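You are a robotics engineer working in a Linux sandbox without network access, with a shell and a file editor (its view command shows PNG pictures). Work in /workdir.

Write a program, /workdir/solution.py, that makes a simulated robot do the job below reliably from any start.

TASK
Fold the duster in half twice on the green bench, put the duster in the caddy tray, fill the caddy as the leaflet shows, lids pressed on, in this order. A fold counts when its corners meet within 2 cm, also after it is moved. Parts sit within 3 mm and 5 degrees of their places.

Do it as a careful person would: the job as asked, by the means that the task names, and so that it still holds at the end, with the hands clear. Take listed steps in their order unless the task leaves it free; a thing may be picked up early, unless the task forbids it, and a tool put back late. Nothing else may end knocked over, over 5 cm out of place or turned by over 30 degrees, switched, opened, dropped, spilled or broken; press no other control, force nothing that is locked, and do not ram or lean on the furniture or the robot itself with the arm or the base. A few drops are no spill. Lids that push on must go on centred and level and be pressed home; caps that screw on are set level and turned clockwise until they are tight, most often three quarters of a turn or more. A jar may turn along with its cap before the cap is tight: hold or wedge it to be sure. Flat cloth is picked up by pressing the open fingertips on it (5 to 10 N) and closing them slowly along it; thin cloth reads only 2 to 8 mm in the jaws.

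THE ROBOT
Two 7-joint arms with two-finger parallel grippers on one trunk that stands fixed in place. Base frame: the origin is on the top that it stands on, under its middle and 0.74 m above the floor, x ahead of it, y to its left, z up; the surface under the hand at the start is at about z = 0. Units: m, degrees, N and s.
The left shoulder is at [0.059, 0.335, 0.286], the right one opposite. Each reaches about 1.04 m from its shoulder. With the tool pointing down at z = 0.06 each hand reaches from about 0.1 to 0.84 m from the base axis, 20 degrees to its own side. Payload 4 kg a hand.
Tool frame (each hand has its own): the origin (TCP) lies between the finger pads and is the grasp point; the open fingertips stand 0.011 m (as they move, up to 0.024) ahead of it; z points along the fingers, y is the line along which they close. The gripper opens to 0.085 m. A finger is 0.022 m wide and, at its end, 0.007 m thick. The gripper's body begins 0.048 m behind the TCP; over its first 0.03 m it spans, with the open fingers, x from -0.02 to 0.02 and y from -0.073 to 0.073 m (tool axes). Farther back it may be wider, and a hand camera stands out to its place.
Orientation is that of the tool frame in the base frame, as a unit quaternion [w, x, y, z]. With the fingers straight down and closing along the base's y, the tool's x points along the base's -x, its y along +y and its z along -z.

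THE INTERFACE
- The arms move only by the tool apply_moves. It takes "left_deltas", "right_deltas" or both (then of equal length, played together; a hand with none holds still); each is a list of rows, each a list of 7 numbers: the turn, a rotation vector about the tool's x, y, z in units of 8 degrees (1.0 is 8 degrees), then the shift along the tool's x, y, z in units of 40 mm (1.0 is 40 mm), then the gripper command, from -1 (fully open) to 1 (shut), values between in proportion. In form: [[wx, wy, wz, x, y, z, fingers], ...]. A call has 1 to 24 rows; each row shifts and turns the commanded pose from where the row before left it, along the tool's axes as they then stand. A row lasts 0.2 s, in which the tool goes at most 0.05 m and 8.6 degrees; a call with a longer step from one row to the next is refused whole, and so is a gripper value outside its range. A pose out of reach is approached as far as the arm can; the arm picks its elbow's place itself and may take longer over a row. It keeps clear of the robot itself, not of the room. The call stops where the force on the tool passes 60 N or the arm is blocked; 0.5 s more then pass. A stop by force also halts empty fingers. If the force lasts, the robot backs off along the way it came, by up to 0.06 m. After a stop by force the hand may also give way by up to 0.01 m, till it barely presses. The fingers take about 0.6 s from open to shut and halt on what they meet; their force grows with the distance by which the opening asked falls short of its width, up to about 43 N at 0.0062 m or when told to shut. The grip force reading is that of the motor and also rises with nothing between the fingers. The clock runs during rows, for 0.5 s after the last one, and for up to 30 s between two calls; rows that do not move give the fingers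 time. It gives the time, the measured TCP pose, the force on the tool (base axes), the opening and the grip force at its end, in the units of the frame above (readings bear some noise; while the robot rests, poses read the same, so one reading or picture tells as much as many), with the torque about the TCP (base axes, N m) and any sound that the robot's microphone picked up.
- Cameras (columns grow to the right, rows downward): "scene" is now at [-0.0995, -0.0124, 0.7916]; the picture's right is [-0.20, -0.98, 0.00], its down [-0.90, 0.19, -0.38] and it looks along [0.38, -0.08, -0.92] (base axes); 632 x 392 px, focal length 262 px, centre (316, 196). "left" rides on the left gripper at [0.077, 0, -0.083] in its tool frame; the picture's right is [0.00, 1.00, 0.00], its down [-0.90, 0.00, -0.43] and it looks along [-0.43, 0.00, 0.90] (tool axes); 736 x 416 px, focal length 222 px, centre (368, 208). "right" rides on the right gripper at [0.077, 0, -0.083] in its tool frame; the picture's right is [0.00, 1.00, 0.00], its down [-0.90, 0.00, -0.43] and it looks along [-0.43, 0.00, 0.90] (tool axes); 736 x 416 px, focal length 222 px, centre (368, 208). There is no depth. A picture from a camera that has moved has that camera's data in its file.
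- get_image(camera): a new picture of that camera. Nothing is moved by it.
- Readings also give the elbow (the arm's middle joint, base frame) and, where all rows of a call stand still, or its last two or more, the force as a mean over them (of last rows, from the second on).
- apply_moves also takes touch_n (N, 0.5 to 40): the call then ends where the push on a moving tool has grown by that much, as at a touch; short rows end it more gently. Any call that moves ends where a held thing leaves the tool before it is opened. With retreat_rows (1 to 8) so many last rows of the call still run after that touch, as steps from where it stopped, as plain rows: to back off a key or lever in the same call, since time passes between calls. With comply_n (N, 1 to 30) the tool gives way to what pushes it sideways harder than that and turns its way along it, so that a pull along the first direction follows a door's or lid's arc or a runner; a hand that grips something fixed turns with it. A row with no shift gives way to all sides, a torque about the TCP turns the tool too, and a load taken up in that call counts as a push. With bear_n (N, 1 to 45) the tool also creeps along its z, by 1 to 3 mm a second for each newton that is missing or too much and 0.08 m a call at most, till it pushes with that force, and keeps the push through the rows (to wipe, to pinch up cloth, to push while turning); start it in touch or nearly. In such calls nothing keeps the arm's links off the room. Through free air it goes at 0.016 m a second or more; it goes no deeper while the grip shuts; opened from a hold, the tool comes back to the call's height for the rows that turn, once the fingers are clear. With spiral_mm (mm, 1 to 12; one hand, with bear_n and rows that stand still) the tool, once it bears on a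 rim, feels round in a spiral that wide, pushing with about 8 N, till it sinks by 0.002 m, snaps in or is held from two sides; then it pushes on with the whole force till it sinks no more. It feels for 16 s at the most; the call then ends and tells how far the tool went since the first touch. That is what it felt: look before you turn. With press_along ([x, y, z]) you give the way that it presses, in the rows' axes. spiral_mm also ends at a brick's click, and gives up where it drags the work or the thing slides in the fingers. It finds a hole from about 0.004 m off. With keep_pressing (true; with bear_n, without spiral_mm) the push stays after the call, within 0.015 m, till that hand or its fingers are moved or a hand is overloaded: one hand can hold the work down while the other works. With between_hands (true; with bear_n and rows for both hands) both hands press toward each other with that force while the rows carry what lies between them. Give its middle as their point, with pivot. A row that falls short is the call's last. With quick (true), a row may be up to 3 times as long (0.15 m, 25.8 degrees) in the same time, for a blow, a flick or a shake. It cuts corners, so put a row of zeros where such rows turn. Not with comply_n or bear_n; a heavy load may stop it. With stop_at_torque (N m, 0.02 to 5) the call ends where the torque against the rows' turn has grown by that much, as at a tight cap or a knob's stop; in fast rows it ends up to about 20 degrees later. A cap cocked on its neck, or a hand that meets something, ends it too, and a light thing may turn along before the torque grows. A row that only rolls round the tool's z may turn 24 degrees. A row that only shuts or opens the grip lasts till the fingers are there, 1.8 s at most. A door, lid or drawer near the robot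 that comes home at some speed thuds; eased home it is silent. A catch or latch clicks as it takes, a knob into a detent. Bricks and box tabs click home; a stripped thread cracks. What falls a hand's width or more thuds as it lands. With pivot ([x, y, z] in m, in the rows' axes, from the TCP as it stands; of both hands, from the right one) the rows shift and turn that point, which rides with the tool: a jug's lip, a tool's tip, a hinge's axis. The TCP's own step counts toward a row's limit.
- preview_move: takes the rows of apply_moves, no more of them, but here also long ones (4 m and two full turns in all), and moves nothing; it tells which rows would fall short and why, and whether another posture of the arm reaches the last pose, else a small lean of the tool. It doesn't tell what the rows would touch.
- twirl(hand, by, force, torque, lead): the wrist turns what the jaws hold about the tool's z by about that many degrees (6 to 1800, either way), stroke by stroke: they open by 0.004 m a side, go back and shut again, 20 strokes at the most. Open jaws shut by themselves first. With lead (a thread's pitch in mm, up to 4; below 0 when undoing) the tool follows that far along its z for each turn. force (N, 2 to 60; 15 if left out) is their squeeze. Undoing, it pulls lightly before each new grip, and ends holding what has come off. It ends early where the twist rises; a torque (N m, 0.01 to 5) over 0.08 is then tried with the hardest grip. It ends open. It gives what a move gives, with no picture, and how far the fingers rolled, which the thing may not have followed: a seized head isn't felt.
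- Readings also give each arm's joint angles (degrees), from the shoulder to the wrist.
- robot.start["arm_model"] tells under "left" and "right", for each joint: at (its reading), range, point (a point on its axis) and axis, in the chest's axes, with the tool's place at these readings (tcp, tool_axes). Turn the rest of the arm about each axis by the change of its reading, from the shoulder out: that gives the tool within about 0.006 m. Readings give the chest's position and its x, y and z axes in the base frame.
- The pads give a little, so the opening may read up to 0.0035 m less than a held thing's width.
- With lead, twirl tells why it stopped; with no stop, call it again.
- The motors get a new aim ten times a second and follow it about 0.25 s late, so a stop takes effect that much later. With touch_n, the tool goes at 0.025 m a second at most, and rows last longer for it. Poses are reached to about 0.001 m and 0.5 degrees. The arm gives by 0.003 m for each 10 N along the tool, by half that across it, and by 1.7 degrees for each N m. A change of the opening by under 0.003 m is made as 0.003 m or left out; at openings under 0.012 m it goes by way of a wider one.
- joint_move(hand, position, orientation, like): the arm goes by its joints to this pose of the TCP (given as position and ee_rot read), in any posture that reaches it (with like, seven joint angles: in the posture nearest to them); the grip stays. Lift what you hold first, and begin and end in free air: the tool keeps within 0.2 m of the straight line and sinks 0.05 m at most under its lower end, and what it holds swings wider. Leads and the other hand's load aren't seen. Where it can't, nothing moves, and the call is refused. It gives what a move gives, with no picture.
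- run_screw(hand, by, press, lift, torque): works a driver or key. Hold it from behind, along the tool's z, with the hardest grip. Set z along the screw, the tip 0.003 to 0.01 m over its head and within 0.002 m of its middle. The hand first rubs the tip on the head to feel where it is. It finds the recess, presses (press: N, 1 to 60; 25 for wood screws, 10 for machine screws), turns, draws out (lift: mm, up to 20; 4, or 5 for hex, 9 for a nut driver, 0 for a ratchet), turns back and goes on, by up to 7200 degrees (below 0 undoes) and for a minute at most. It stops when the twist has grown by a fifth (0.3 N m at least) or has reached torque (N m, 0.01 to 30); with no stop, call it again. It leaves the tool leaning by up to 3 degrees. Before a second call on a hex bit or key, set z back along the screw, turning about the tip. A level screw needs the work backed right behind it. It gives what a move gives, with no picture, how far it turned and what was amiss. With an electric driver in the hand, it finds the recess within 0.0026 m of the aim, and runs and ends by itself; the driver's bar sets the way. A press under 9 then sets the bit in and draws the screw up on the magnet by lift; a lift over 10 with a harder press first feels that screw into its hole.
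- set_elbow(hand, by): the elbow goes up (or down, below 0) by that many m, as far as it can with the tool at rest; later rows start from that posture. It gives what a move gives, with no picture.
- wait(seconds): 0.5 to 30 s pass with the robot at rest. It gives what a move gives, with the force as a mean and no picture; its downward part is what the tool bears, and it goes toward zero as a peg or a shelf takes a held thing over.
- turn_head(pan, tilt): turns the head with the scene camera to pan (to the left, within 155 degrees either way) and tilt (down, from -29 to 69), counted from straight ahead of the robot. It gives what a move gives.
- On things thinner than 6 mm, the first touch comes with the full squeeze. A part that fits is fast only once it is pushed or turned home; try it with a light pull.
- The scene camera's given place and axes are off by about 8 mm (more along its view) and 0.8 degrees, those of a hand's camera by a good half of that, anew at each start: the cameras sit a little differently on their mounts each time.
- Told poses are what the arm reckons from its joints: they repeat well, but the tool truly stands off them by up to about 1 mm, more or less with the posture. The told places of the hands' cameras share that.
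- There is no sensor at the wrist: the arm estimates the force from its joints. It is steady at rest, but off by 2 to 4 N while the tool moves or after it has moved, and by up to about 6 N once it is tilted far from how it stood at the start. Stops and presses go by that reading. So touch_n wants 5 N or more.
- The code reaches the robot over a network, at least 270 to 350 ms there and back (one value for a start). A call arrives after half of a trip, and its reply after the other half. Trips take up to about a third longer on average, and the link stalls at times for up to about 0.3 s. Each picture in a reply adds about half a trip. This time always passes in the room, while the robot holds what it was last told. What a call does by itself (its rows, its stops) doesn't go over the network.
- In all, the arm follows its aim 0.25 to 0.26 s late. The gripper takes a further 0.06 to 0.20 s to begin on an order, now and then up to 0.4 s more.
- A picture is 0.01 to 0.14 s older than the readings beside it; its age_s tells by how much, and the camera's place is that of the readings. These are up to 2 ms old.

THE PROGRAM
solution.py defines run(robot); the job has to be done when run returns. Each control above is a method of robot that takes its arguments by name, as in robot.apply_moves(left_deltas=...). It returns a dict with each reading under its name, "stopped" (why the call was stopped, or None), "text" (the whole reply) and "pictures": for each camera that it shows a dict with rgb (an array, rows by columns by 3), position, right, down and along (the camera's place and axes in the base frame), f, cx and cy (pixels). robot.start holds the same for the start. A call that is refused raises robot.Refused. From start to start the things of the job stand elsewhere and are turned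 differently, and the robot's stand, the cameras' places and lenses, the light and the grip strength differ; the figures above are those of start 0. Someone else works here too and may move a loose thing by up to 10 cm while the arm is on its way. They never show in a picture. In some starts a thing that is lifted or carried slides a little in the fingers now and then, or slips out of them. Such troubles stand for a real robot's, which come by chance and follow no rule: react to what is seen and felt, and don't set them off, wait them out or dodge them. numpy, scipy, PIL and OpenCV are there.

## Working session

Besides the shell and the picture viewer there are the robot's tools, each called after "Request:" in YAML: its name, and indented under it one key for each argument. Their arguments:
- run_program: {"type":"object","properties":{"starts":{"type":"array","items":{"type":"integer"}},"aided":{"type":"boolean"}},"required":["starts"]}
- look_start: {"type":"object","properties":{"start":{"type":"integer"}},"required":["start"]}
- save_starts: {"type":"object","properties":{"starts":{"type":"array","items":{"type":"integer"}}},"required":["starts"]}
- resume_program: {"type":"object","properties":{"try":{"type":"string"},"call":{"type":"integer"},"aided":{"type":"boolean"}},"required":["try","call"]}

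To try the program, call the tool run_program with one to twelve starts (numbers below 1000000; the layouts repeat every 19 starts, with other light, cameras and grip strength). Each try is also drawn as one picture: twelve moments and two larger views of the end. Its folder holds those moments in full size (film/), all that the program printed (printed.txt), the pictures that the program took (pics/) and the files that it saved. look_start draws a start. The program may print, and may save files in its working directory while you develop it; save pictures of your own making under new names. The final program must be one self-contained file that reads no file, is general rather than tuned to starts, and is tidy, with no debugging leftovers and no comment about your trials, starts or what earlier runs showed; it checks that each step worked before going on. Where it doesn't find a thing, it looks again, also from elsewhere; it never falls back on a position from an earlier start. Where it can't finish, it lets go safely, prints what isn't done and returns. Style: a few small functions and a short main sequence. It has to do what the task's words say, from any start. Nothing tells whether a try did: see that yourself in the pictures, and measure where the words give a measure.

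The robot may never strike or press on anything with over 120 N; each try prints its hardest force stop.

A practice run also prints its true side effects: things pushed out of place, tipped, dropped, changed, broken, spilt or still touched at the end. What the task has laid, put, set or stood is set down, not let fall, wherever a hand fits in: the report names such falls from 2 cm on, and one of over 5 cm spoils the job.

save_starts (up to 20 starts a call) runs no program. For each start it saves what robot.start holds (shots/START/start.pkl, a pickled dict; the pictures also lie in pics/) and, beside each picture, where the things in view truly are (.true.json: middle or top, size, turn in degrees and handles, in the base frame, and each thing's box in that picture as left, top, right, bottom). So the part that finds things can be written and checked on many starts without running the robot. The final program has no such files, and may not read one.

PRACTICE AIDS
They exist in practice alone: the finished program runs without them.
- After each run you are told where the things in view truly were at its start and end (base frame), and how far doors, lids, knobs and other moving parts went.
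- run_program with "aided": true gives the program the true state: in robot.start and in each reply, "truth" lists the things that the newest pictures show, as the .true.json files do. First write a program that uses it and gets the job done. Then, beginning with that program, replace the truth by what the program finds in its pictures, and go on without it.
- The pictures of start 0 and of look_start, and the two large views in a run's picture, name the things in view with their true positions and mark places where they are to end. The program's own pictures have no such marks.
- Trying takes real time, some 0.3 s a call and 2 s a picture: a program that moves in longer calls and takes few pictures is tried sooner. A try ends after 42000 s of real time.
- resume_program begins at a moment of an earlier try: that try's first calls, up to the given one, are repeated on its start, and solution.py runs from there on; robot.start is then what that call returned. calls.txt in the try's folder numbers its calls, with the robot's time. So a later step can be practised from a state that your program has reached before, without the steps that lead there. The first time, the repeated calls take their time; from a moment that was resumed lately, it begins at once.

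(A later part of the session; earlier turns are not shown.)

```bash
cd /workdir && cat > /tmp/e.py <<'E'
import sys,re; sys.path.insert(0,'/workdir/dev')
from ed import sub
sub('80_cloth_see','''    def folds(self):
        """The outward normals of the outline wherever it shows no hem, one for each millimetre."""
        normals = np.cross(unit(np.roll(self.outline, -4, axis=0) - np.roll(self.outline, 4, axis=0)), Z)
        hem = np.max([self.at(self.any_hem, self.outline - inset * normals) for inset in np.arange(-0.002, 0.008, 0.001)], axis=0)
        return normals[hem < 0.2]
''','''    @cached_property
    def rim(self):
        """For each millimetre of the outline its outward normal, and whether it shows a hem."""
        normals = np.cross(unit(np.roll(self.outline, -4, axis=0) - np.roll(self.outline, 4, axis=0)), Z)
        hem = np.max([self.at(self.any_hem, self.outline - inset * normals) for inset in np.arange(-0.002, 0.008, 0.001)], axis=0)
        return normals, hem > 0.2

    def closed_side(self):
        """The direction in which the outline is a fold and not a hem."""
        return self.rim[0][~self.rim[1]].sum(axis=0)

    def hem_ends(self, corner):
        """Where the two hems that leave a corner cease to run straight along the outline, as if the cloth ended there."""
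        for sign in (1, -1):
            order = (np.argmin(norm(self.outline - corner.point)) + sign * np.arange(8, 280)) % len(self.outline)
            normals, hemmed = (values[order] for values in self.rim)
            straight = ndimage.median_filter(hemmed & (angle_between(normals, normals[:25].sum(axis=0)) < 30), 15)
            if (run := np.argmin(np.r_[straight, False]) - 1) > 40:
                inward = -unit(normals[run - 40:run - 5].sum(axis=0))
                yield Corner(self.outline[order[run]], np.array([sign * np.cross(Z, inward), inward]))
''','''        def rim(image, inset):''','''        def border(image, inset):''','[rim(self.any_hem, inset)','[border(self.any_hem, inset)',
'and rim(self.mask, 0.008).min() > 0.5 > rim(self.mask, -0.008).max()','and border(self.mask, 0.008).min() > 0.5 > border(self.mask, -0.008).max()',
'''        if self.waviness < 0.012 and self.hem_depth() < 0.02:''','''        if self.waviness < 0.012 and self.hem_depth() < 0.016:''',
'''SIDE / 2) - 0.003).max() < 0.02:''','''SIDE / 2) - 0.003).max() < 0.014:''')
p='/workdir/src/85_cloth.py'; s=open(p).read()
def cut(a,b,new):
    global s
    i=s.index(a); j=s.index(b,i); s=s[:i]+new+s[j:]
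s=s.replace('[..., :2] < 0.099).all()','[..., :2] < 0.108).all()')
s=s.replace('''pose(np.maximum(spot, (0.3, -1, 0)), downward(200, -15))''','''pose(spot.clip((0.3, -1, 0), (0.48, 1, 1)), downward(200, -15))''')
cut('def abreast','def tips_of','''def abreast(middle, height, line, close, tilt=0):
    """A hold for both hands at the ends of a line from the right one to the left one. Close together, both cameras stand outside.

    A tilt moves the wrists to the right of that line."""
    left, right = level(middle, height) + np.outer([0.5, -0.5], line)
    if close:
        return {"left": (left, bearing(line) + 180, 6, -tilt), "right": (right, bearing(line), 6, tilt)}
    return {"left": (left, bearing(line) + 180, 3, -tilt), "right": (right, bearing(line) + 180, -3, -tilt)}


''')
cut('def shut_on','def pinch','''def rub(rig, hands, opening, force, goals=None):
    """Press the fingertips on the cloth and close or open them slowly along it; the hands may meanwhile move to given poses."""
    start, count = rig.command(hands[0]), round(abs(rig.opening[hands[0]] - opening) / 0.0045)
    rig.opening.update(dict.fromkeys(hands, opening))
    rows = {h: np.c_[np.zeros((count + 4, 6)), np.pad(np.linspace(start, rig.command(h), count), (3, 1), "edge")] for h in hands}
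    for hand in goals or ():
        move = inv(rig.tool(hand)) @ goals[hand]
        rows[hand][4:-1, :6] = np.r_[Rotation.from_matrix(move[:3, :3]).as_rotvec(degrees=True) / 8, move[:3, 3] / 0.04] / (count - 1)
    with suppress(Slipped):    # layers that shift between the fingers
        rig.play(rows, bear_n=force)


def shut_on(rig, hands, force, goals=None):
    rub(rig, hands, 0, force, goals)
    rig.play(dict.fromkeys(hands, [[0] * 6 + [1]]))
    log('  shut', rig.robot.n, [(rig.width(h), round(angle_between(rig.tool(h)[:3, 2], -Z))) for h in hands])
    if min(rig.width(h) for h in hands) < 0.0008:
        raise Trouble("the fingers closed on nothing")


def on_top(rig, hands, force):
    """The reading at which hands that now touch nothing will press with this force."""
    return force + max(0, *(-rig.force(h) @ rig.tool(h)[:3, 2] for h in hands))


''')
s=s.replace('''def pinch(rig, view, grips, onward):''','''def pinch(rig, view, grips, onward, force=8):''').replace("    shut_on(rig, list(grips), 8)\n","    shut_on(rig, list(grips), force)\n")
cut('def draw_out','def stretch','''def draw_out(rig, view):
    """Draw a heap away from the robot by a corner."""
    for corner in sorted(view.corners, key=lambda c: not c.hemmed):
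        for goal in (beside(rig, 0.65, 0.35), beside(rig, 0.65, 0.56)):
            if corner.hemmed and angle_between(goal - corner.point, corner.point - view.middle) < 88:
                log('  drag', mm(corner.point[:2] - beside(rig, 0, 0)[:2]), mm(goal[:2] - beside(rig, 0, 0)[:2]))
                return drag_along(rig, view, corner.point + 0.014 * unit(corner.sides.sum(axis=0)), goal)
    raise NoRoom("no corner")


def hang(rig, view):
    """Lift the duster by a corner, or else where the fingers have most room, till it falls open, and trail it onto the bench."""
    corners = [c for c in view.corners if c.hemmed and ground(rig, c.point[None])[0] == 0]
    if corners:
        corner = max(corners, key=lambda c: norm(c.point - view.middle))
        spot, yaw = corner.point + 0.027 * corner.sides.sum(axis=0), (bearing(corner.sides.sum(axis=0)) + 90) % 180 + 170
    else:
        spots, yaw = view.points(np.argwhere(grown(view.mask, -12))[::50]), 200
        spot = spots[np.argmax(rig.gaps(spots[:, None] * [1, 1, 0] + 0.05 * Z, 0) - 0.05 * norm(level(view.middle) - spots))]
    spot = level(spot, ground(rig, spot[None])[0] + 0.04)
    log('ACT', 'Hc' if corners else 'H')
    trail = [(beside(rig, x, 0.42) + z * Z, 270, 0, 0) for x, z in ((0.28, 0.42), (0.29, 0.38), (0.37, 0.3), (0.64, 0.03), (0.68, 0.012))]
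    above, *moves = (holding(rig, [{"left": hold}])[0] for hold in [(spot, yaw, 0, 0), (level(spot, 0.25), yaw, 0, 0), *trail])
    rig.jaws({"left": 0.035})
    rig.travel("left", above["left"], *(move["left"] for move in moves))
    force = on_top(rig, ["left"], LIGHT)
    rig.glide({"left": [shifted(above["left"], -0.055 * Z)]}, 0.015, touch_n=5)
    shut_on(rig, ["left"], force)
    carry(rig, moves[:2], 0.15)
    cnote(rig, 'hanging', ['left'])
    carry(rig, moves[2:], 0.12)
    release(rig, stepped(moves[-1], 0.06 * Z), 0.025)
    return beside(rig, 0.5, 0.42)


def edge_pairs(view):
    """Pairs of points on one edge, for the left and the right hand: two corners, or a corner and its hem. The best come first."""
    corners, pairs = [c for c in view.corners if c.hemmed], []
    for pair in [*itertools.combinations(corners, 2), *((c, end) for c in corners for end in view.hem_ends(c))]:
        for left, right in (pair, pair[::-1]):
            line = left.point - right.point
            (a, a_in), (b, b_in) = left.sides_by(-line), right.sides_by(line)
            if 0.115 < norm(line) < 0.31 and -10 < bearing(line) < 150 and max(angle_between([a, -b], -line)) < 40 and a_in @ b_in > 0:
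                pairs.append((abs(bearing(line) - 90) / 100 - 0.2 * a_in[0] - 2 * pair[1].hemmed - 6 * norm(line), left, right))
    return [pair[1:] for pair in sorted(pairs, key=lambda pair: pair[0])]


''')
cut('def spread','def halving','''def smooth_out(rig, way):
    """Open the pinches on the bench, which presses them flat, and draw the cloth straight with the open fingertips."""
    rub(rig, HANDS, 0.045, force := on_top(rig, HANDS, 4), {h: shifted(rig.tool(h), 0.022 * way) for h in HANDS})
    cnote(rig, 'opened', HANDS)
    rig.glide({h: [shifted(rig.tool(h), 0.05 * way)] for h in HANDS}, 0.06, bear_n=force)
    cnote(rig, 'drawn', HANDS)
    rig.glide({h: [shifted(rig.tool(h), 0.06 * Z)] for h in HANDS}, 0.08)


def spread(rig, view, left, right):
    """Hang the duster up by two points near one edge, and lay it out flat. At the end the hands go back, so that the edge falls forward."""
    line = left.point - right.point
    sides = np.array([left.sides_by(-line), right.sides_by(line)])
    tips = np.array([level(left.point), level(right.point)]) + 0.02 * sides[:, 0] + 0.045 * sides[:, 1]
    whole, close, first = left.hemmed and right.hemmed, norm(tips[0] - tips[1]) < 0.125, norm(tips[0] - tips[1])
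    first, widest = (min(max(first, 0.15), 0.244), 0.244) if whole else (first, first)
    yaws = np.array([bearing(line) + (bearing(side) - bearing(line) + 90) % 180 + 90 for side in sides[:, 0]]) - [0, 180 * close]
    way = heading(5) * np.sign(np.cross(line, sides[:, 1].sum(axis=0))[2])
    start = beside(rig, 0.465, 0.455) - 0.175 * way

    def held(span, gone=0, height=0.282, square=False):
        return holding(rig, [abreast(start + gone * way, height, span * heading(95), close)], square)[0]

    def down(span):
        path = (0.005, 0.242), (0.04, 0.217), (0.08, 0.187), (0.235, 0.055, True), (0.275, 0.042, True), (0.272, 0.03, True), (0.245, 0.006, True)
        return [held(span, *point) for point in path]

    midway = holding(rig, [abreast((tips.mean(axis=0) + start) / 2, 0.19, first * unit(unit(line) + Y), close)])[0]
    up = [upright(rig, tips + 0.04 * Z, yaws), midway, held(first)]
    onward = [*up, held(widest), *down(widest), *stepped(down(widest)[-1], 0.072 * way)]
    pinch(rig, view, upright(rig, tips, yaws, square=True), onward, 8 if view.area > 0.53 * SIDE ** 2 else LIGHT)
    log('ACT', ('S' if whole else f's{first * 100:.0f}') + f"{'+' if way[0] > 0 else '-'}" + mm([rig.width(h) * 10 for h in HANDS]))
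    carry(rig, up, 0.12)
    span = stretch(rig, held, widest) if first < widest - 0.01 else widest
    cnote(rig, f'up {first:.3f} {span:.3f} {way[0]:.0f}', HANDS)
    carry(rig, down(span))
    cnote(rig, 'down', HANDS)
    smooth_out(rig, way)
    return start + 0.2 * way


''')
cut('    start, trail = end + 0.19','    log(\'  leans','''    start, close, turned = end + 0.19 * back, norm(line) < 0.135, norm(line) * heading(angle)
    trail = (0.19, 0.165, 17), (0.18, 0.142, 17), (0.125, 0.12, 17), (0.095, 0.096, 25), (0.04, 0.04, 35), (0, 0.013, 35)
    path = [(middle, 0, line, 0), (middle, 0.05, line, 0), ((middle + start) / 2, 0.17, line, 8),
            (start, 0.17, norm(line) * unit(line + turned), 17), *((end + left * back, height, turned, tilt) for left, height, tilt in trail)]
    grips, *moves = holding(rig, [abreast(*place, close, tilt) for *place, tilt in path], square=True)
''')
s=s.replace('view.folds().sum(axis=0)','view.closed_side()')
cut('''    rig.glide({"left": [shifted(rig.tool("left"), 0.04 * Z)]}, 0.08)
    shut_on(rig, ["right"], 8)''','    lay(rig, up, down, off)\n    return end + 0.06 * heading(170)','''    rig.glide({"left": [shifted(rig.tool("left"), 0.04 * Z)]}, 0.08)
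    take_both_layers(rig, grips)
''')
s=s.replace('''def fold_again(''','''def take_both_layers(rig, grips):
    """Pinch the doubled duster at its crease, and lift that to raise both layers into a ridge for the other hand."""
    for hand, opening, least, forces in (("right", 0.045, 0.0022, (7, 10, 10)), ("left", 0.04, 0.0031, (5, 8, 10))):
        for force in forces:
            rig.jaws({hand: opening})
            if hand == "left":
                for mover, height in (("right", 0.03), ("right", 0.003), ("left", 0.005)):
                    rig.glide({mover: [shifted(grips[mover], height * Z)]}, 0.05)
            shut_on(rig, [hand], force := on_top(rig, [hand], force))
            if rig.width(hand) >= least:
                break
            log('ACT regrip' + hand[0])
            rub(rig, [hand], opening, force)
            rig.glide({hand: [shifted(grips[hand], (0.04 if hand == "left" else 0.006) * Z)]}, 0.05)
        else:
            raise Trouble("the fingers hold only one layer of the duster")
    cnote(rig, 'pinched', HANDS)


def fold_again(''').replace('''"""Fold the doubled duster across. Lifting its crease raises both layers into a ridge for the other hand."""''','''"""Fold the doubled duster across."""''')
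s=s.replace("path = (-0.095, 0.18, 0.09, -70, 20), (-0.07, 0.085, 0.09, -65, 25), (0.01, 0.038, 0.06, -40, 28), (0.055, 0.021, 0.031, -44, 25)",
"path = (-0.1, 0.175, 0.09, -70, 20), (-0.08, 0.072, 0.09, -62, 25), (0.002, 0.031, 0.06, -34, 28), (0.05, 0.022, 0.031, -38, 25)")
cut('def advance','def spot_duster','''def advance(rig, view, stuck):
    """Take the next step with the duster, going by how it lies. Gives where it should be afterwards."""
    if ground(rig, view.middle[None])[0] == 0:
        with suppress(NoRoom):
            if view.layers == 4:
                return stow(rig, view)
            if view.layers == 2:
                return fold_again(rig, view)
            if (ends := view.middle_line()) is not None and sum(corner.hemmed for corner in view.corners) == 4:
                return fold_once(rig, view, ends)
        for pair in [] if stuck else edge_pairs(view):
            with suppress(NoRoom):
                return spread(rig, view, *pair)
            log('ACT noroom')
    return hang(rig, view)


''')
s=s.replace('''            middle = advance(rig, view, hems=1 if attempt % 4 == 3 else 2)
''','''            middle, area = advance(rig, view, stuck=abs(view.area / area - 1) < 0.08 and area < 0.65 * SIDE ** 2), view.area
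''').replace('''    for attempt in range(30):
        try:
            middle, view''','''    area = 1
    for _ in range(30):
        try:
            middle, view''').replace('''TRAY = np''','''LIGHT = 3
TRAY = np''')
open(p,'w').write(s)
sub('30_rig','''            if slack[0] > 0 and (swings := self.swing_route(hand, trace[0, -1], goals)):''','''            if (slack[0] > 0 or start == 0) and (swings := self.swing_route(hand, trace[0, -1], goals)):''')
sub('/workdir/dev/notes.py',"elif t['lies_open']>.8: s+='off '+mm([norm((C-q)[:,:2]).min() for q in view.quad])+' z'+mm(C[:,2])","elif t['lies_open']>.8: s+='off '+mm([norm((C-q)[:,:2]).min() for q in view.quad])+' z'+mm(C[:,2])+' '+''.join('h' if c.hemmed else '-' for c in view.corners)")
E
python3 /tmp/e.py && dev/build.sh dev/notes.py && cat > /tmp/t.py <<'E'
import sys; sys.path.insert(0,'/workdir/dev')
from t_top import *
for s,cs in (('38',(30,46,70,94,126)),('39',(128,)),('44',(145,160,190)),('46',(175,229)),('54',(29,43,59)),('56',(33,48,63))):
    r=Rec(ns,f'runs/029_start{s}')
    for n in cs:
        I=[i for i,x in enumerate(r.shots) if x['cam']=='left' and x['call']<=n][-2:]
        P=[r.pic(i) for i in I]; d=[t for t in r.shots[I[-1]]['truth'] if t['name']=='duster'][0]; V=TopView(P[1:],d['centre'])
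        print(s,n,round(V.area/SIDE**2,2),[(int(norm(c.point-e.point)*1000),round(angle_between(e.sides[0],c.point-e.point))) for c in V.corners if c.hemmed for e in V.hem_ends(c)],[(l.hemmed+0,r_.hemmed+0,int(1000*norm(l.point-r_.point))) for l,r_ in edge_pairs(V)])
E
python3 /tmp/t.py
```

```text
38 30 0.24 [(138, 5)] [(0, np.int64(1), 138)]
38 46 0.57 [(201, 1), (129, 5), (176, 4)] [(np.int64(1), np.int64(1), 170), (np.int64(1), np.int64(1), 248), (np.int64(1), 0, 129), (0, np.int64(1), 201), (0, np.int64(1), 176)]
38 70 0.82 [(279, 0), (242, 3), (238, 6), (279, 1)] [(np.int64(1), np.int64(1), 289), (np.int64(1), 0, 279), (0, np.int64(1), 279), (np.int64(1), 0, 238), (np.int64(1), 0, 242)]
38 94 0.5 [(140, 0), (279, 0), (279, 5), (139, 1)] [(np.int64(1), np.int64(1), 291), (0, np.int64(1), 279), (np.int64(1), 0, 279), (np.int64(1), 0, 140), (np.int64(1), 0, 139)]
38 126 0.26 [(140, 0), (145, 2)] [(np.int64(1), 0, 140), (0, np.int64(1), 145)]
39 128 0.29 [(130, 0), (129, 4)] [(np.int64(1), 0, 129)]
44 145 0.42 [] []
44 160 0.46 [] []
44 190 0.43 [] []
46 175 0.34 [(107, 1), (55, 0), (80, 4)] [(np.int64(1), np.int64(1), 217)]
46 229 0.67 [(173, 1), (264, 4)] [(np.int64(1), 0, 264), (np.int64(1), 0, 173)]
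54 29 0.22 [(54, 3)] []
54 43 0.48 [(168, 1)] [(np.int64(1), np.int64(1), 249), (0, np.int64(1), 168)]
54 59 0.69 [(84, 6)] []
56 33 0.2 [(69, 0)] []
56 48 0.45 [(91, 4)] []
56 63 0.47 [(94, 1)] []
```

```bash
cd /workdir && python3 - <<'E'
s=open('dev/t_dry.py').read()
s=s[:s.index("    def wrap(")]+'''    rig.glide({h:[pose(level(rig.tool(h)[:3,3],.24),downward())] for h in HANDS}); rig.travel('left',pose(c+[-.02,.5,.2],downward(0,-15)))
    stand_back(rig,-.3); [view(rig,'left',p) for p in SURVEY['left']]; m=np.array([.39,cy+.5,0]); rig.travel('left',pose(m+[0,-.06,.25],downward(200,-15)))
    out=[]; ns['log']=lambda *a:out.append(a[-1] if len(a)>1 else a[0][4:]) if a[0][:3]=='ACT' else None
    def case(name,poly,closed=0*X,stuck=False,flat=True,reset=False):
        S.update(poly=poly,closed=closed); t=f.t; out.append('| '+name)
        try:
            V=overview(rig,poly.mean(0))
            if reset: V.__dict__['layers']=None
            if not flat: V.middle_line=lambda:None
            advance(rig,V,stuck)
        except Trouble as e: out.append('!'+str(e))
        out.append(f'{f.t-t:.0f}s')
    L2=rect(.383,min(.4,.243-cy)+.042,.288,.144,45); L4=rect((c[0]+.39)/2-.06,.315,.144,.144,88)
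    case('hang',rect(d[0],d[1]-cy,.12,.16,20),stuck=True)
    case('near',rect(.5,.43,.24,.18,8)); case('far',rect(.43,.455,.288,.288),flat=False,closed=-X)
    case('f1far',rect(.535,.46,.288,.288)); case('f1',rect(.43,.445,.288,.288))
    case('r2',L2,heading(-45),reset=True); case('f2',L2,heading(-45))
    case('r4',L4,1.4*heading(-47),reset=True); case('h4',L4,1.4*heading(-47),reset=True,stuck=True); case('stow',L4,1.4*heading(-47))
    case('tray',rect(c[0],.079,.144,.144,0)+.02*Z,reset=True); case('kite',rect(.42,.42,.16,.16,45),1.4*X,reset=True)
    print(s,c[:2].round(2),*out)
'''
open('dev/t_dry.py','w').write(s)
E
time dev/dry.sh "0 1" "3 6" | cut -c1-600; sed -i 's/ | grep -vE.*)$/ | grep -vE "HERE|frame [0-9]|TRY" | cut -c1-700)/' dev/dry.sh; cat /tmp/a.txt /tmp/b.txt | grep -vE "HERE|frame [0-9]|TRY" | tail -20 | cut -c1-600
```

```text
   !! call 66 right clear 0.012 slack -0.6 reached True [ 55.  15.  33. 112. -10.  55.  43.] [ 0.375 -0.157  0.2  ]
0 [ 0.42 -0.11] | hang Hc 37s | near S-[40,40] 47s | far noroom noroom noroom noroom noroom Hc !the left arm has no clear way to [0.56 0.24 0.06] 10s | f1far S-[40,40] 43s | f1 43s | r2 S-[40,40] 47s | f2 61s | r4 s10-[40,40] 58s | h4 Hc 43s | stow 35s | tray H 42s | kite s12-[40,40] 57s
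1 [ 0.36 -0.16] | hang Hc 37s | near S-[40,40] 49s | far noroom noroom noroom noroom noroom Hc !the hands have no room there 14s | f1far 42s | f1 47s | r2 S-[40,40] 58s | f2 65s | r4 s10-[40,40] 60s | h4 Hc 43s | stow 36s | tray H 60s | kite s12-[40,40] 55s
3 [ 0.36 -0.16] | hang Hc 37s | near S-[40,40] 49s | far noroom noroom noroom noroom noroom Hc !the hands have no room there 14s | f1far S-[40,40] 43s | f1 43s | r2 S-[40,40] 54s | f2 65s | r4 s10-[40,40] 60s | h4 Hc 43s | stow 36s | tray H 60s | kite s12-[40,40] 56s
   !! call 66 right clear 0.012 slack -0.6 reached True [ 55.  15.  33. 112. -10.  55.  43.] [ 0.375 -0.157  0.2  ]
6 [ 0.42 -0.21] | hang Hc 46s | near S-[40,40] 53s | far S+[40,40] 47s | f1far 49s | f1 42s | r2 S-[40,40] 49s | f2 61s | r4 s10-[40,40] 58s | h4 Hc 43s | stow 35s | tray H 42s | kite s12-[40,40] 50s
real	0m27.445s
user	0m52.593s
sys	0m0.624s
```

```bash
cd /workdir && python3 - <<'E'
import sys; sys.path.insert(0,'dev')
from ed import sub
sub('85_cloth',"start = beside(rig, 0.465, 0.455) - 0.175 * way","start = beside(rig, 0.44, 0.455) - 0.195 * way",
'''            with suppress(NoRoom):
                return spread(rig, view, *pair)
            log('ACT noroom')
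''','''            try:
                return spread(rig, view, *pair)
            except NoRoom as why:
                log('ACT noroom' + str(why)[4:5])
''',"corner = max(corners, key=lambda c: norm(c.point - view.middle))","corner = min(corners, key=lambda c: norm(c.point - beside(rig, 0.35, 0.45)))")
E
dev/dry.sh "0 1" "3 6" | grep -oE "^[0-9]+ |\| (near|far|r2|r4|kite)[^|]*|!![^\[]*" | tr '\n' ' '
```

```text
0  | near S-[40,40] 47s  | far norooma norooma norooma noroomh norooma Hc !the left arm has no clear way to [0.54 0.47 0.06] 15s  | r2 S-[40,40] 47s  | r4 s10-[40,40] 58s  | kite s12-[40,40] 53s 1  | near S-[40,40] 49s  | far S+[40,40] 48s  | r2 S-[40,40] 58s  | r4 s10-[40,40] 60s  | kite s12-[40,40] 55s 3  | near S-[40,40] 49s  | far S+[40,40] 49s  | r2 S-[40,40] 54s  | r4 s10-[40,40] 60s  | kite s12-[40,40] 56s 6  | near S-[40,40] 57s  | far S+[40,40] 55s  | r2 S-[40,40] 50s  | r4 s10-[40,40] 59s  | kite s12-[40,40] 56s 
```

```bash
cd /workdir && cat dev/why.py; grep -E "HERE|frame [0-9]|TRY" /tmp/a.txt | head -24 | cut -c1-200
```

```text
def why(rig,hand,frames):
    arm=rig.arms[hand]
    for k,f in enumerate(frames):
        q=arm.postures(f)
        if not len(q): log('  frame',k,'no IK'); continue
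        centres,radii=rig.body(hand,q); other=HANDS[hand=='left']
        o,orad=rig.body(other,rig.joints(other)[None])
        room=(rig.room.distance(centres)-radii); 
        D=norm(centres[:,:,None]-o[0][None,None])-radii[None,:,None]-orad[None,None]
        i=np.argmax(np.minimum(rig.clearance(hand,q),arm.slack(q)/300))
        a,b=np.unravel_index(D[i].argmin(),D[i].shape)
        log('  frame',k,f[:3,3],'n',len(q),'clear',rig.clearance(hand,q)[i],'slack',arm.slack(q)[i],'room',room[i].min(),int(room[i].argmin()),'other',D[i].min(),int(a),int(b),centres[i,a],o[0,b],np.degrees(q[i]).round())
_travel=Rig.travel
def _tr(self,hand,*frames,**k):
    try: return _travel(self,hand,*frames,**k)
    except Trouble:
        why(self,hand,frames); raise
Rig.travel=_tr
def why_trace(rig,h,rows,alone):
    arm=rig.arms[h]; q=arm.postures(rows[0])
    if not len(q): return log('  ',h,'no IK at start')
    alive=np.ones(len(q),bool)
    for k,f in enumerate(rows):
        m,reached=arm.solve(f,q,6); cl=rig.clearance(h,m,alone); sl=arm.slack(m); jump=np.abs(m-q).max(1)
        ok=alive&reached&(cl>-.002)&(sl>0)&(jump<.45)
        if not ok.any():
            i=np.flatnonzero(alive)[np.argmax(np.minimum(cl,sl/300)[alive])]; c,r=rig.body(h,m[i][None]); room=rig.room.distance(c[0])-r
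            return log('  ',h,'dies at row',k,'of',len(rows),f[:3,3],'alive',alive.sum(),'reached',reached[i],'clear',cl[i],'room',room.min(),int(room.argmin()),'slack',sl[i],'jump',jump[i],np.degrees(m[i]).round())
        alive,q=ok,m
    log('  ',h,'ok',alive.sum())
_pp=Rig.paired_postures
def _ppw(self,paths):
    r=_pp(self,paths)
    if not r:
        for h,rows in zip(HANDS,rough_rows(*(paths[h] for h in HANDS))): why_trace(self,h,rows,HANDS)
    return r
Rig.paired_postures=_ppw
def here_why(rig):
    for h in HANDS:
        q=rig.joints(h)[None]; c,r=rig.body(h,q); room=rig.room.distance(c[0])-r
        log('  HERE',h,np.degrees(q[0]).round(),'clear',rig.clearance(h,q)[0],'room',room.min(),int(room.argmin()),c[0,room.argmin()],'own',rig.own_gaps(c,r)[0],'slack',rig.arms[h].slack(q)[0])
_why=why
def why(rig,*a): here_why(rig); _why(rig,*a)
_sr=Rig.swing_route
def _srw(self,hand,q,goals):
    r=_sr(self,hand,q,goals)
    if not r and len(goals): log('  no swing',hand,np.degrees(goals[0]).round(),self.clearance(hand,np.linspace(q,goals[0],12)).round(3)); here_why(self)
    return r
Rig.swing_route=_srw
```

```bash
cd /workdir && sed -i "s/if a\[0\]\[:3\]=='ACT' else None/if a[0][:3]=='ACT' else print('WHY',out[-2:],*[np.round(x,3) if isinstance(x,(float,np.ndarray)) else x for x in a]) if os.environ.get('WHY') and ('dies at row' in a or 'swing' in a[0] or 'IK' in str(a)) else None/" dev/t_dry.py && WHY=1 python3 dev/t_dry.py 0 | grep WHY | head -6 | cut -c1-250
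```

```text
WHY ['47s', '| far']    right dies at row 33 of 34 [0.573 0.233 0.03 ] alive 31 reached True clear 0.005 room 0.005 34 slack -4.188 jump 0.32 [ 47.  80.  18.  14. -25.  81.  53.]
WHY ['| far', 'norooma']    right dies at row 33 of 34 [0.572 0.237 0.03 ] alive 30 reached True clear 0.005 room 0.005 34 slack -4.255 jump 0.32 [ 46.  80.  16.  14. -24.  81.  53.]
WHY ['norooma', 'norooma']    right dies at row 33 of 34 [0.572 0.235 0.03 ] alive 31 reached True clear 0.005 room 0.005 34 slack -4.204 jump 0.32 [ 47.  80.  18.  14. -25.  81.  53.]
WHY ['norooma', 'noroomh']    right dies at row 36 of 37 [0.572 0.235 0.03 ] alive 28 reached True clear 0.005 room 0.005 34 slack -4.853 jump 0.32 [ 45.  80.   4.  13. -11.  80.  52.]Traceback (most recent call last):
  File "/tmp/all.py", line 1962, in _tr
    try: return _travel(self,hand,*frames,**k)
                ~~~~~~~^^^^^^^^^^^^^^^^^^^^^^^
  File "/tmp/all.py", line 462, in travel
    raise NoRoom(f"the {hand} arm has no clear way to {frames[0][:3, 3].round(2)}")
NoRoom: the left arm has no clear way to [0.54 0.47 0.06]

During handling of the above exception, another exception occurred:

Traceback (most recent call last):
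  File "/workdir/dev/t_dry.py", line 34, in <module>
    case('near',rect(.5,.43,.24,.18,8)); case('far',rect(.43,.455,.288,.288),flat=False,closed=-X)
                                         ~~~~^^^^^^^^^^^^^^^^^^^^^^^^^^^^^^^^^^^^^^^^^^^^^^^^^^^^^
  File "/workdir/dev/t_dry.py", line 29, in case
    advance(rig,V,stuck)
    ~~~~~~~^^^^^^^^^^^^^
  File "/tmp/all.py", line 1793, in advance
    return hang(rig, view)
  File "/tmp/all.py", line 1610, in hang
    rig.travel("left", above["left"], *(move["left"] for move in moves))
    ~~~~~~~~~~^^^^^^^^^^^^^^^^^^^^^^^^^^^^^^^^^^^^^^^^^^^^^^^^^^^^^^^^^^
  File "/tmp/all.py", line 1964, in _tr
    why(self,hand,frames); raise
    ~~~^^^^^^^^^^^^^^^^^^
  File "/tmp/all.py", line 1990, in why
    def why(rig,*a): here_why(rig); _why(rig,*a)
                     ~~~~~~~~^^^^^
  File "/tmp/all.py", line 1988, in here_why
    log('  HERE',h,np.degrees(q[0]).round(),'clear',rig.clearance(h,q)[0],'room',room.min(),int(room.argmin()),c[0,room.argmin()],'own',rig.own_gaps(c,r)[0],'slack',rig.arms[h].slack(q)[0])
    ~~~^^^^^^^^^^^^^^^^^^^^^^^^^^^^^^^^^^^^^^^^^^^^^^^^^^^^^^^^^^^^^^^^^^^^^^^^^^^^^^^^^^^^^^^^^^^^^^^^^^^^^^^^^^^^^^^^^^^^^^^^^^^^^^^^^^^^^^^^^^^^^^^^^^^^^^^^^^^^^^^^^^^^^^^^^^^^^^^^^^^^^^
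  File "/workdir/dev/t_dry.py", line 22, in <lambda>
    out=[]; ns['log']=lambda *a:out.append(a[-1] if len(a)>1 else a[0][4:]) if a[0][:3]=='ACT' else print('WHY',out[-2:],*[np.round(x,3) if isinstance(x,(float,np.ndarray)) else x for x in a]) if os.environ.get('WHY') and ('dies at row' in a or 'swing' in a[0] or 'IK' in str(a)) else None
                                                                                                                                                                                                                               ^^^^^^^^^^^^^^^^^^
ValueError: The truth value of an array with more than one element is ambiguous. Use a.any() or a.all()
```

```bash
cd /workdir && cat > /tmp/e.py <<'E'
p='/workdir/src/85_cloth.py'; s=open(p).read()
def cut(a,b,new):
    global s
    i=s.index(a); j=s.index(b,i); s=s[:i]+new+s[j:]
cut('    def held(span, gone=0','    midway =','''    def held(span, *path):
        return holding(rig, [abreast(start + gone * way, height, span * heading(95), close) for gone, height in path], square=len(path) > 1)

    def top(span):
        return held(span, (0, 0.282))[0]

    def down(span):
        return [*(held(span, point)[0] for point in ((0.005, 0.242), (0.04, 0.217), (0.08, 0.187))),
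                *held(span, (0.235, 0.055), (0.275, 0.042), (0.272, 0.03), (0.245, 0.006), (0.317, 0.006))]

''')
s=s.replace('midway, held(first)]','midway, top(first)]').replace("[*up, held(widest), *down(widest), *stepped(down(widest)[-1], 0.072 * way)]","[*up, top(widest), *down(widest)]").replace('stretch(rig, held, widest) if','stretch(rig, top, widest) if').replace("    carry(rig, down(span))\n","    carry(rig, down(span)[:-1])\n")
cut('def hang','    rig.jaws({"left": 0.035})','''def single_holds(rig, view):
    """Places and yaws at which one hand can pinch the duster: its corners, and then where the fingers have most room."""
    for corner in sorted(view.corners, key=lambda c: norm(c.point - beside(rig, 0.35, 0.45))):
        if corner.hemmed and ground(rig, corner.point[None])[0] == 0:
            log('ACT c')
            yield corner.point + 0.027 * corner.sides.sum(axis=0), (bearing(corner.sides.sum(axis=0)) - 80) % 180 + 170
    spots = view.points(np.argwhere(grown(view.mask, -12))[::50])
    room = rig.gaps(spots[:, None] * [1, 1, 0] + 0.05 * Z, 0)
    for target in (view.middle, beside(rig, 0.35, 0.4)):
        yield spots[np.argmax(room - 0.05 * norm(target - spots))], 200


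def hang(rig, spot, yaw):
    """Lift the duster by one point till it falls open, and trail it onto the bench."""
    spot = level(spot, ground(rig, spot[None])[0] + 0.04)
    trail = [(beside(rig, x, 0.42) + z * Z, 270, 0, 0) for x, z in ((0.28, 0.42), (0.29, 0.38), (0.37, 0.3), (0.64, 0.03), (0.68, 0.012))]
    above, *moves = (holding(rig, [{"left": hold}])[0] for hold in [(spot, yaw, 0, 0), (level(spot, 0.2), yaw, 0, 0), *trail])
''')
s=s.replace('''    carry(rig, moves[:2], 0.15)
''','''    log('ACT H' + mm([rig.width('left') * 10]))
    carry(rig, moves[:2], 0.15)
''').replace('''    return hang(rig, view)
''','''    for hold in single_holds(rig, view):
        with suppress(NoRoom):
            return hang(rig, *hold)
    raise NoRoom("the duster is out of reach")
''')
open(p,'w').write(s)
E
python3 /tmp/e.py; cat > dev/exp15.py <<'E'
_advance=advance; EX={'n':0,'resets':[4,2]}
def advance(rig,view,stuck):
    EX['n']+=1; v=which(rig); global LIGHT
    LIGHT=3 if v%4<2 else 7
    if EX['n']==1:
        if v%3:
            with suppress(NoRoom): return draw_out(rig,view)
        stuck=True
    if EX['resets'] and view.layers==EX['resets'][0]:
        stuck=EX['resets'].pop(0)==4 and v%2==0; view.__dict__['layers']=None; log('ACT RESET')
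    return _advance(rig,view,stuck)
def fill_caddy(rig): pass
E
sed -i 's/for _ in range(30):/for _ in range(22):/' src/85_cloth.py; dev/dry.sh "0 1" "3 6" | cut -c1-420; dev/build.sh dev/notes.py dev/exp15.py
```

```text
0 [ 0.42 -0.11] | hang c H[40] 41s | near S-[40,40] 47s | far noroomh noroomh noroomh noroomh noroomh c c H[40] 42s | f1far S-[40,40] 45s | f1 43s | r2 S-[40,40] 47s | f2 62s | r4 s10-[40,40] 58s | h4 c H[40] 43s | stow 38s | tray H[40] 42s | kite s12-[40,40] 57s
1 [ 0.36 -0.16] | hang c H[40] 40s | near S-[40,40] 49s | far S+[40,40] 48s | f1far 47s | f1 47s | r2 S-[40,40] 58s | f2 65s | r4 s10-[40,40] 60s | h4 c H[40] 44s | stow 36s | tray H[40] 60s | kite s12-[40,40] 55s
3 [ 0.36 -0.16] | hang c H[40] 41s | near S-[40,40] 49s | far S+[40,40] 50s | f1far S-[40,40] 49s | f1 44s | r2 S-[40,40] 54s | f2 65s | r4 s10-[40,40] 60s | h4 c H[40] 44s | stow 36s | tray H[40] 60s | kite s12-[40,40] 56s
6 [ 0.42 -0.21] | hang c H[40] 52s | near S-[40,40] 51s | far S+[40,40] 48s | f1far 49s | f1 42s | r2 S-[40,40] 49s | f2 62s | r4 s10-[40,40] 59s | h4 c H[40] 42s | stow 35s | tray H[40] 42s | kite s12-[40,40] 50s
DUPLICATES ['advance', 'fill_caddy']
```

```bash
cd /workdir && python3 - <<'E'
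import sys; sys.path.insert(0,'dev')
from ed import sub
sub('85_cloth',"start = beside(rig, 0.44, 0.455) - 0.195 * way","start = np.minimum(beside(rig, 0.44, 0.455), (1, 0.305, 0)) - 0.195 * way")
E
dev/dry.sh "0" "7" | cut -c1-420; dev/build.sh dev/notes.py dev/exp15.py; sed -i 's/print(f"duster: {trouble}; trying again")/print(f"duster: {trouble}; trying again")/' solution.py
```

```text
0 [ 0.42 -0.11] | hang c H[40] 41s | near S-[40,40] 47s | far noroomh noroomh noroomh noroomh noroomh c c H[40] 42s | f1far S-[40,40] 45s | f1 43s | r2 S-[40,40] 47s | f2 61s | r4 s10-[40,40] 59s | h4 c H[40] 43s | stow 38s | tray H[40] 42s | kite s12-[40,40] 57s
7 [ 0.42 -0.11] | hang c H[40] 37s | near S-[40,40] 46s | far noroomh noroomh noroomh noroomh noroomh c c H[40] 42s | f1far S-[40,40] 45s | f1 43s | r2 S-[40,40] 47s | f2 61s | r4 s10-[40,40] 59s | h4 c H[40] 43s | stow 38s | tray H[40] 42s | kite s12-[40,40] 57s
DUPLICATES ['advance', 'fill_caddy']
```

Request:
run_program:
  starts: [57,58,59,60,61,62,63,64,65,67,73,75]
  aided: true

```text
start 57: the program ran to its end; ended at 363 s after 162 calls; force stops 0; side effects: none; picture: runs/030_start57/film.png
truly, at the start (base frame, m): duster middle [0.365, 0.42, 0.017], its own corners [[0.29, 0.347, 0.012], [0.268, 0.432, 0.014], [0.429, 0.43, 0.001], [0.409, 0.327, 0.001]], 25% lying open; green bench top [0.375, -0.085, 0.0], turned 90.0 degrees; caddy tray top [0.415, -0.028, 0.018], turned 90.0 degrees; small oil bottle middle [0.147, -0.386, 0.015], turned -90.0 degrees; small cleaner bottle middle [0.269, -0.431, 0.015], turned 180.0 degrees; small cream bottle middle [0.278, -0.203, 0.053], turned 119.0 degrees; polish tin middle [0.195, 0.052, 0.022], turned -177.0 degrees; polish tin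 middle [0.272, -0.048, 0.026], turned 83.0 degrees; shine brush middle [0.187, -0.301, 0.023], turned 127.0 degrees; polish knob middle [0.357, -0.447, 0.014], turned -37.0 degrees; polish lid middle [0.466, -0.357, 0.017], turned 21.0 degrees; polish lid middle [0.201, -0.122, 0.016], turned -10.0 degrees; care caddy middle [0.415, -0.107, 0.026], turned -90.0 degrees; caddy board middle [0.365, -0.155, 0.006], turned -90.0 degrees; caddy leaflet middle [0.664, -0.065, 0.133], turned -93.0 degrees; leather coin purse middle [0.405, 0.596, 0.008], turned -4.0 degrees
truly, at the end (base frame, m): duster middle [0.416, -0.018, 0.021], its own corners [[0.355, 0.056, 0.026], [0.359, 0.062, 0.019], [0.352, 0.06, 0.02], [0.351, 0.058, 0.026]], 27% lying open; green bench top [0.375, -0.085, 0.0], turned 90.0 degrees; caddy tray top [0.415, -0.028, 0.018], turned 90.0 degrees; small oil bottle middle [0.147, -0.386, 0.015], turned -90.0 degrees; small cleaner bottle middle [0.269, -0.431, 0.015], turned 180.0 degrees; small cream bottle middle [0.278, -0.203, 0.053], turned 119.0 degrees; polish tin middle [0.195, 0.052, 0.022], turned -177.0 degrees; polish tin middle [0.272, -0.048, 0.026], turned 83.0 degrees; shine brush middle [0.187, -0.301, 0.023], turned 127.0 degrees; polish knob middle [0.357, -0.447, 0.014], turned -37.0 degrees; polish lid middle [0.466, -0.357, 0.017], turned 21.0 degrees; polish lid middle [0.201, -0.122, 0.016], turned -10.0 degrees; care caddy middle [0.415, -0.107, 0.026], turned -90.0 degrees; caddy board middle [0.365, -0.155, 0.006], turned -90.0 degrees; caddy leaflet middle [0.664, -0.065, 0.133], turned -93.0 degrees
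truly, parts that move: brown mailer right inner wall turns from 90 (shut) to 0 (open) degrees: 0 at the start, 0 to 0 on the way, 0 at the end; brown mailer right wall top turns from 90 (shut) to 0 (open) degrees: 0 at the start, 0 to 0 on the way, 0 at the end; brown mailer right outer wall turns from 90 (shut) to 0 (open) degrees: -0 at the start, -0 to -0 on the way, -0 at the end
duster: the fingers closed on nothing; trying again
The duster lies folded in the tray and the caddy is filled.

start 58: the program ran to its end; ended at 428 s after 259 calls; force stops 0; side effects: none; picture: runs/030_start58/film.png
truly, at the start (base frame, m): duster middle [0.392, 0.361, 0.022], its own corners [[0.322, 0.299, 0.005], [0.308, 0.386, 0.001], [0.439, 0.337, 0.025], [0.439, 0.268, 0.001]], 20% lying open; green bench top [0.325, -0.135, 0.0], turned 90.0 degrees; caddy tray top [0.365, -0.078, 0.018], turned 90.0 degrees; small oil bottle middle [0.414, -0.489, 0.015], turned 2.0 degrees; small cleaner bottle middle [0.264, -0.383, 0.053], turned -104.0 degrees; small cream bottle middle [0.31, -0.395, 0.053], turned -90.0 degrees; polish tin middle [0.184, 0.043, 0.021], turned -31.0 degrees; polish tin middle [0.175, -0.051, 0.026], turned -46.0 degrees; shine brush middle [0.185, -0.407, 0.028], turned -102.0 degrees; polish knob middle [0.26, -0.432, 0.035], turned 76.0 degrees; polish lid middle [0.192, -0.315, 0.017], turned -172.0 degrees; polish lid middle [0.178, -0.169, 0.017], turned -65.0 degrees; care caddy middle [0.365, -0.157, 0.026], turned -90.0 degrees; caddy board middle [0.315, -0.205, 0.006], turned -90.0 degrees; caddy leaflet middle [0.593, -0.259, 0.133], turned -90.0 degrees
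truly, at the end (base frame, m): duster middle [0.595, 0.279, 0.013], its own corners [[0.525, 0.247, 0.001], [0.453, 0.278, 0.005], [0.7, 0.295, 0.001], [0.599, 0.237, 0.007]], 23% lying open; green bench top [0.325, -0.135, 0.0], turned 90.0 degrees; caddy tray top [0.365, -0.078, 0.018], turned 90.0 degrees; small oil bottle middle [0.414, -0.489, 0.015], turned 2.0 degrees; small cleaner bottle middle [0.264, -0.383, 0.053], turned -104.0 degrees; small cream bottle middle [0.31, -0.395, 0.053], turned -90.0 degrees; polish tin middle [0.184, 0.043, 0.021], turned -31.0 degrees; polish tin middle [0.175, -0.051, 0.026], turned -46.0 degrees; shine brush middle [0.185, -0.407, 0.028], turned -102.0 degrees; polish knob middle [0.26, -0.432, 0.035], turned 76.0 degrees; polish lid middle [0.192, -0.315, 0.017], turned -172.0 degrees; polish lid middle [0.178, -0.169, 0.017], turned -65.0 degrees; care caddy middle [0.365, -0.157, 0.026], turned -90.0 degrees; caddy board middle [0.315, -0.205, 0.006], turned -90.0 degrees; caddy leaflet middle [0.593, -0.259, 0.133], turned -90.0 degrees; leather coin purse middle [0.355, 0.546, 0.008], turned -4.0 degrees
duster: the duster is out of reach; trying again
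duster: the duster is out of reach; trying again
duster: the duster is out of reach; trying again
duster: the duster is out of reach; trying again
duster: the duster is out of reach; trying again
duster: the duster is out of reach; trying again
duster: the duster is out of reach; trying again
duster: the duster is out of reach; trying again
duster: the duster is out of reach; trying again
duster: the duster is out of reach; trying again
duster: the duster is out of reach; trying again
duster: the duster is out of reach; trying again
duster: the duster is out of reach; trying again
duster: the duster is out of reach; trying again
duster: the duster is out of reach; trying again
duster: the duster is out of reach; trying again
duster: the duster is out of reach; trying again
duster: the duster is out of reach; trying again
duster: the duster is out of reach; trying again
duster: the duster is out of reach; trying again
duster: the duster is out of reach; trying again
Not done: fold the duster and put it in the tray, fill the caddy (the duster is not folded and in the tray).

start 59: the program ran to its end; ended at 386 s after 170 calls; force stops 0; side effects: none; picture: runs/030_start59/film.png
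truly, at the start (base frame, m): duster middle [0.385, 0.302, 0.017], its own corners [[0.294, 0.245, 0.001], [0.292, 0.323, 0.018], [0.478, 0.327, 0.001], [0.451, 0.223, 0.001]], 25% lying open; green bench top [0.375, -0.185, 0.0], turned 90.0 degrees; caddy tray top [0.415, -0.128, 0.018], turned 90.0 degrees; small oil bottle middle [0.335, -0.545, 0.015], turned -1.0 degrees; small cleaner bottle middle [0.305, -0.423, 0.053], turned 77.0 degrees; small cream bottle middle [0.383, -0.432, 0.053], turned -52.0 degrees; polish tin middle [0.213, -0.021, 0.026], turned -176.0 degrees; polish tin middle [0.192, -0.11, 0.021], turned 115.0 degrees; shine brush middle [0.234, -0.507, 0.023], turned 149.0 degrees; polish knob middle [0.413, -0.547, 0.014], turned -157.0 degrees; polish lid middle [0.26, -0.311, 0.017], turned -22.0 degrees; polish lid middle [0.225, -0.192, 0.017], turned -94.0 degrees; care caddy middle [0.415, -0.207, 0.026], turned -90.0 degrees; caddy leaflet middle [0.648, -0.245, 0.133], turned -89.0 degrees; caddy board middle [0.365, -0.255, 0.006], turned -90.0 degrees
truly, at the end (base frame, m): duster middle [0.416, -0.122, 0.022], its own corners [[0.349, -0.053, 0.031], [0.358, -0.046, 0.019], [0.35, -0.048, 0.02], [0.349, -0.049, 0.022]], 26% lying open; green bench top [0.375, -0.185, 0.0], turned 90.0 degrees; caddy tray top [0.415, -0.128, 0.018], turned 90.0 degrees; small oil bottle middle [0.335, -0.545, 0.015], turned -1.0 degrees; small cleaner bottle middle [0.305, -0.423, 0.053], turned 77.0 degrees; small cream bottle middle [0.383, -0.432, 0.053], turned -52.0 degrees; polish tin middle [0.213, -0.021, 0.026], turned -176.0 degrees; polish tin middle [0.192, -0.11, 0.021], turned 116.0 degrees; shine brush middle [0.234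, -0.507, 0.023], turned 149.0 degrees; polish knob middle [0.413, -0.547, 0.014], turned -157.0 degrees; polish lid middle [0.26, -0.311, 0.017], turned -22.0 degrees; polish lid middle [0.225, -0.192, 0.017], turned -94.0 degrees; care caddy middle [0.415, -0.207, 0.026], turned -90.0 degrees; caddy board middle [0.365, -0.255, 0.006], turned -90.0 degrees; caddy leaflet middle [0.648, -0.245, 0.133], turned -89.0 degrees
truly, parts that move: brown mailer right inner wall turns from 90 (shut) to 0 (open) degrees: 0 at the start, 0 to 0 on the way, 0 at the end; brown mailer right wall top turns from 90 (shut) to 0 (open) degrees: 0 at the start, 0 to 0 on the way, 0 at the end; brown mailer right outer wall turns from 90 (shut) to 0 (open) degrees: -0 at the start, -0 to -0 on the way, -0 at the end
duster: stopped in row 4 (left hand): the held thing left the tool; the commanded pose is now the measured one; trying again
duster: the fingers closed on nothing; trying again
The duster lies folded in the tray and the caddy is filled.

start 60: the program ran to its end; ended at 1574 s after 659 calls; force stops 0; side effects: none; picture: runs/030_start60/film.png
truly, at the start (base frame, m): duster middle [0.337, 0.361, 0.019], its own corners [[0.265, 0.293, 0.001], [0.25, 0.381, 0.011], [0.421, 0.375, 0.001], [0.403, 0.288, 0.001]], 23% lying open; green bench top [0.325, -0.135, 0.0], turned 90.0 degrees; caddy tray top [0.365, -0.078, 0.018], turned 90.0 degrees; small oil bottle middle [0.47, -0.489, 0.015], turned 2.0 degrees; small cleaner bottle middle [0.212, -0.481, 0.015], turned 0.0 degrees; small cream bottle middle [0.443, -0.368, 0.053], turned 72.0 degrees; polish tin middle [0.2, -0.01, 0.026], turned -90.0 degrees; polish tin middle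 [0.171, -0.096, 0.026], turned 12.0 degrees; shine brush middle [0.178, -0.351, 0.028], turned -77.0 degrees; polish knob middle [0.381, -0.396, 0.035], turned -117.0 degrees; polish lid middle [0.2, -0.267, 0.017], turned 90.0 degrees; polish lid middle [0.166, -0.17, 0.017], turned 173.0 degrees; care caddy middle [0.365, -0.157, 0.026], turned -90.0 degrees; caddy board middle [0.315, -0.205, 0.006], turned -90.0 degrees; caddy leaflet middle [0.616, -0.127, 0.133], turned -89.0 degrees
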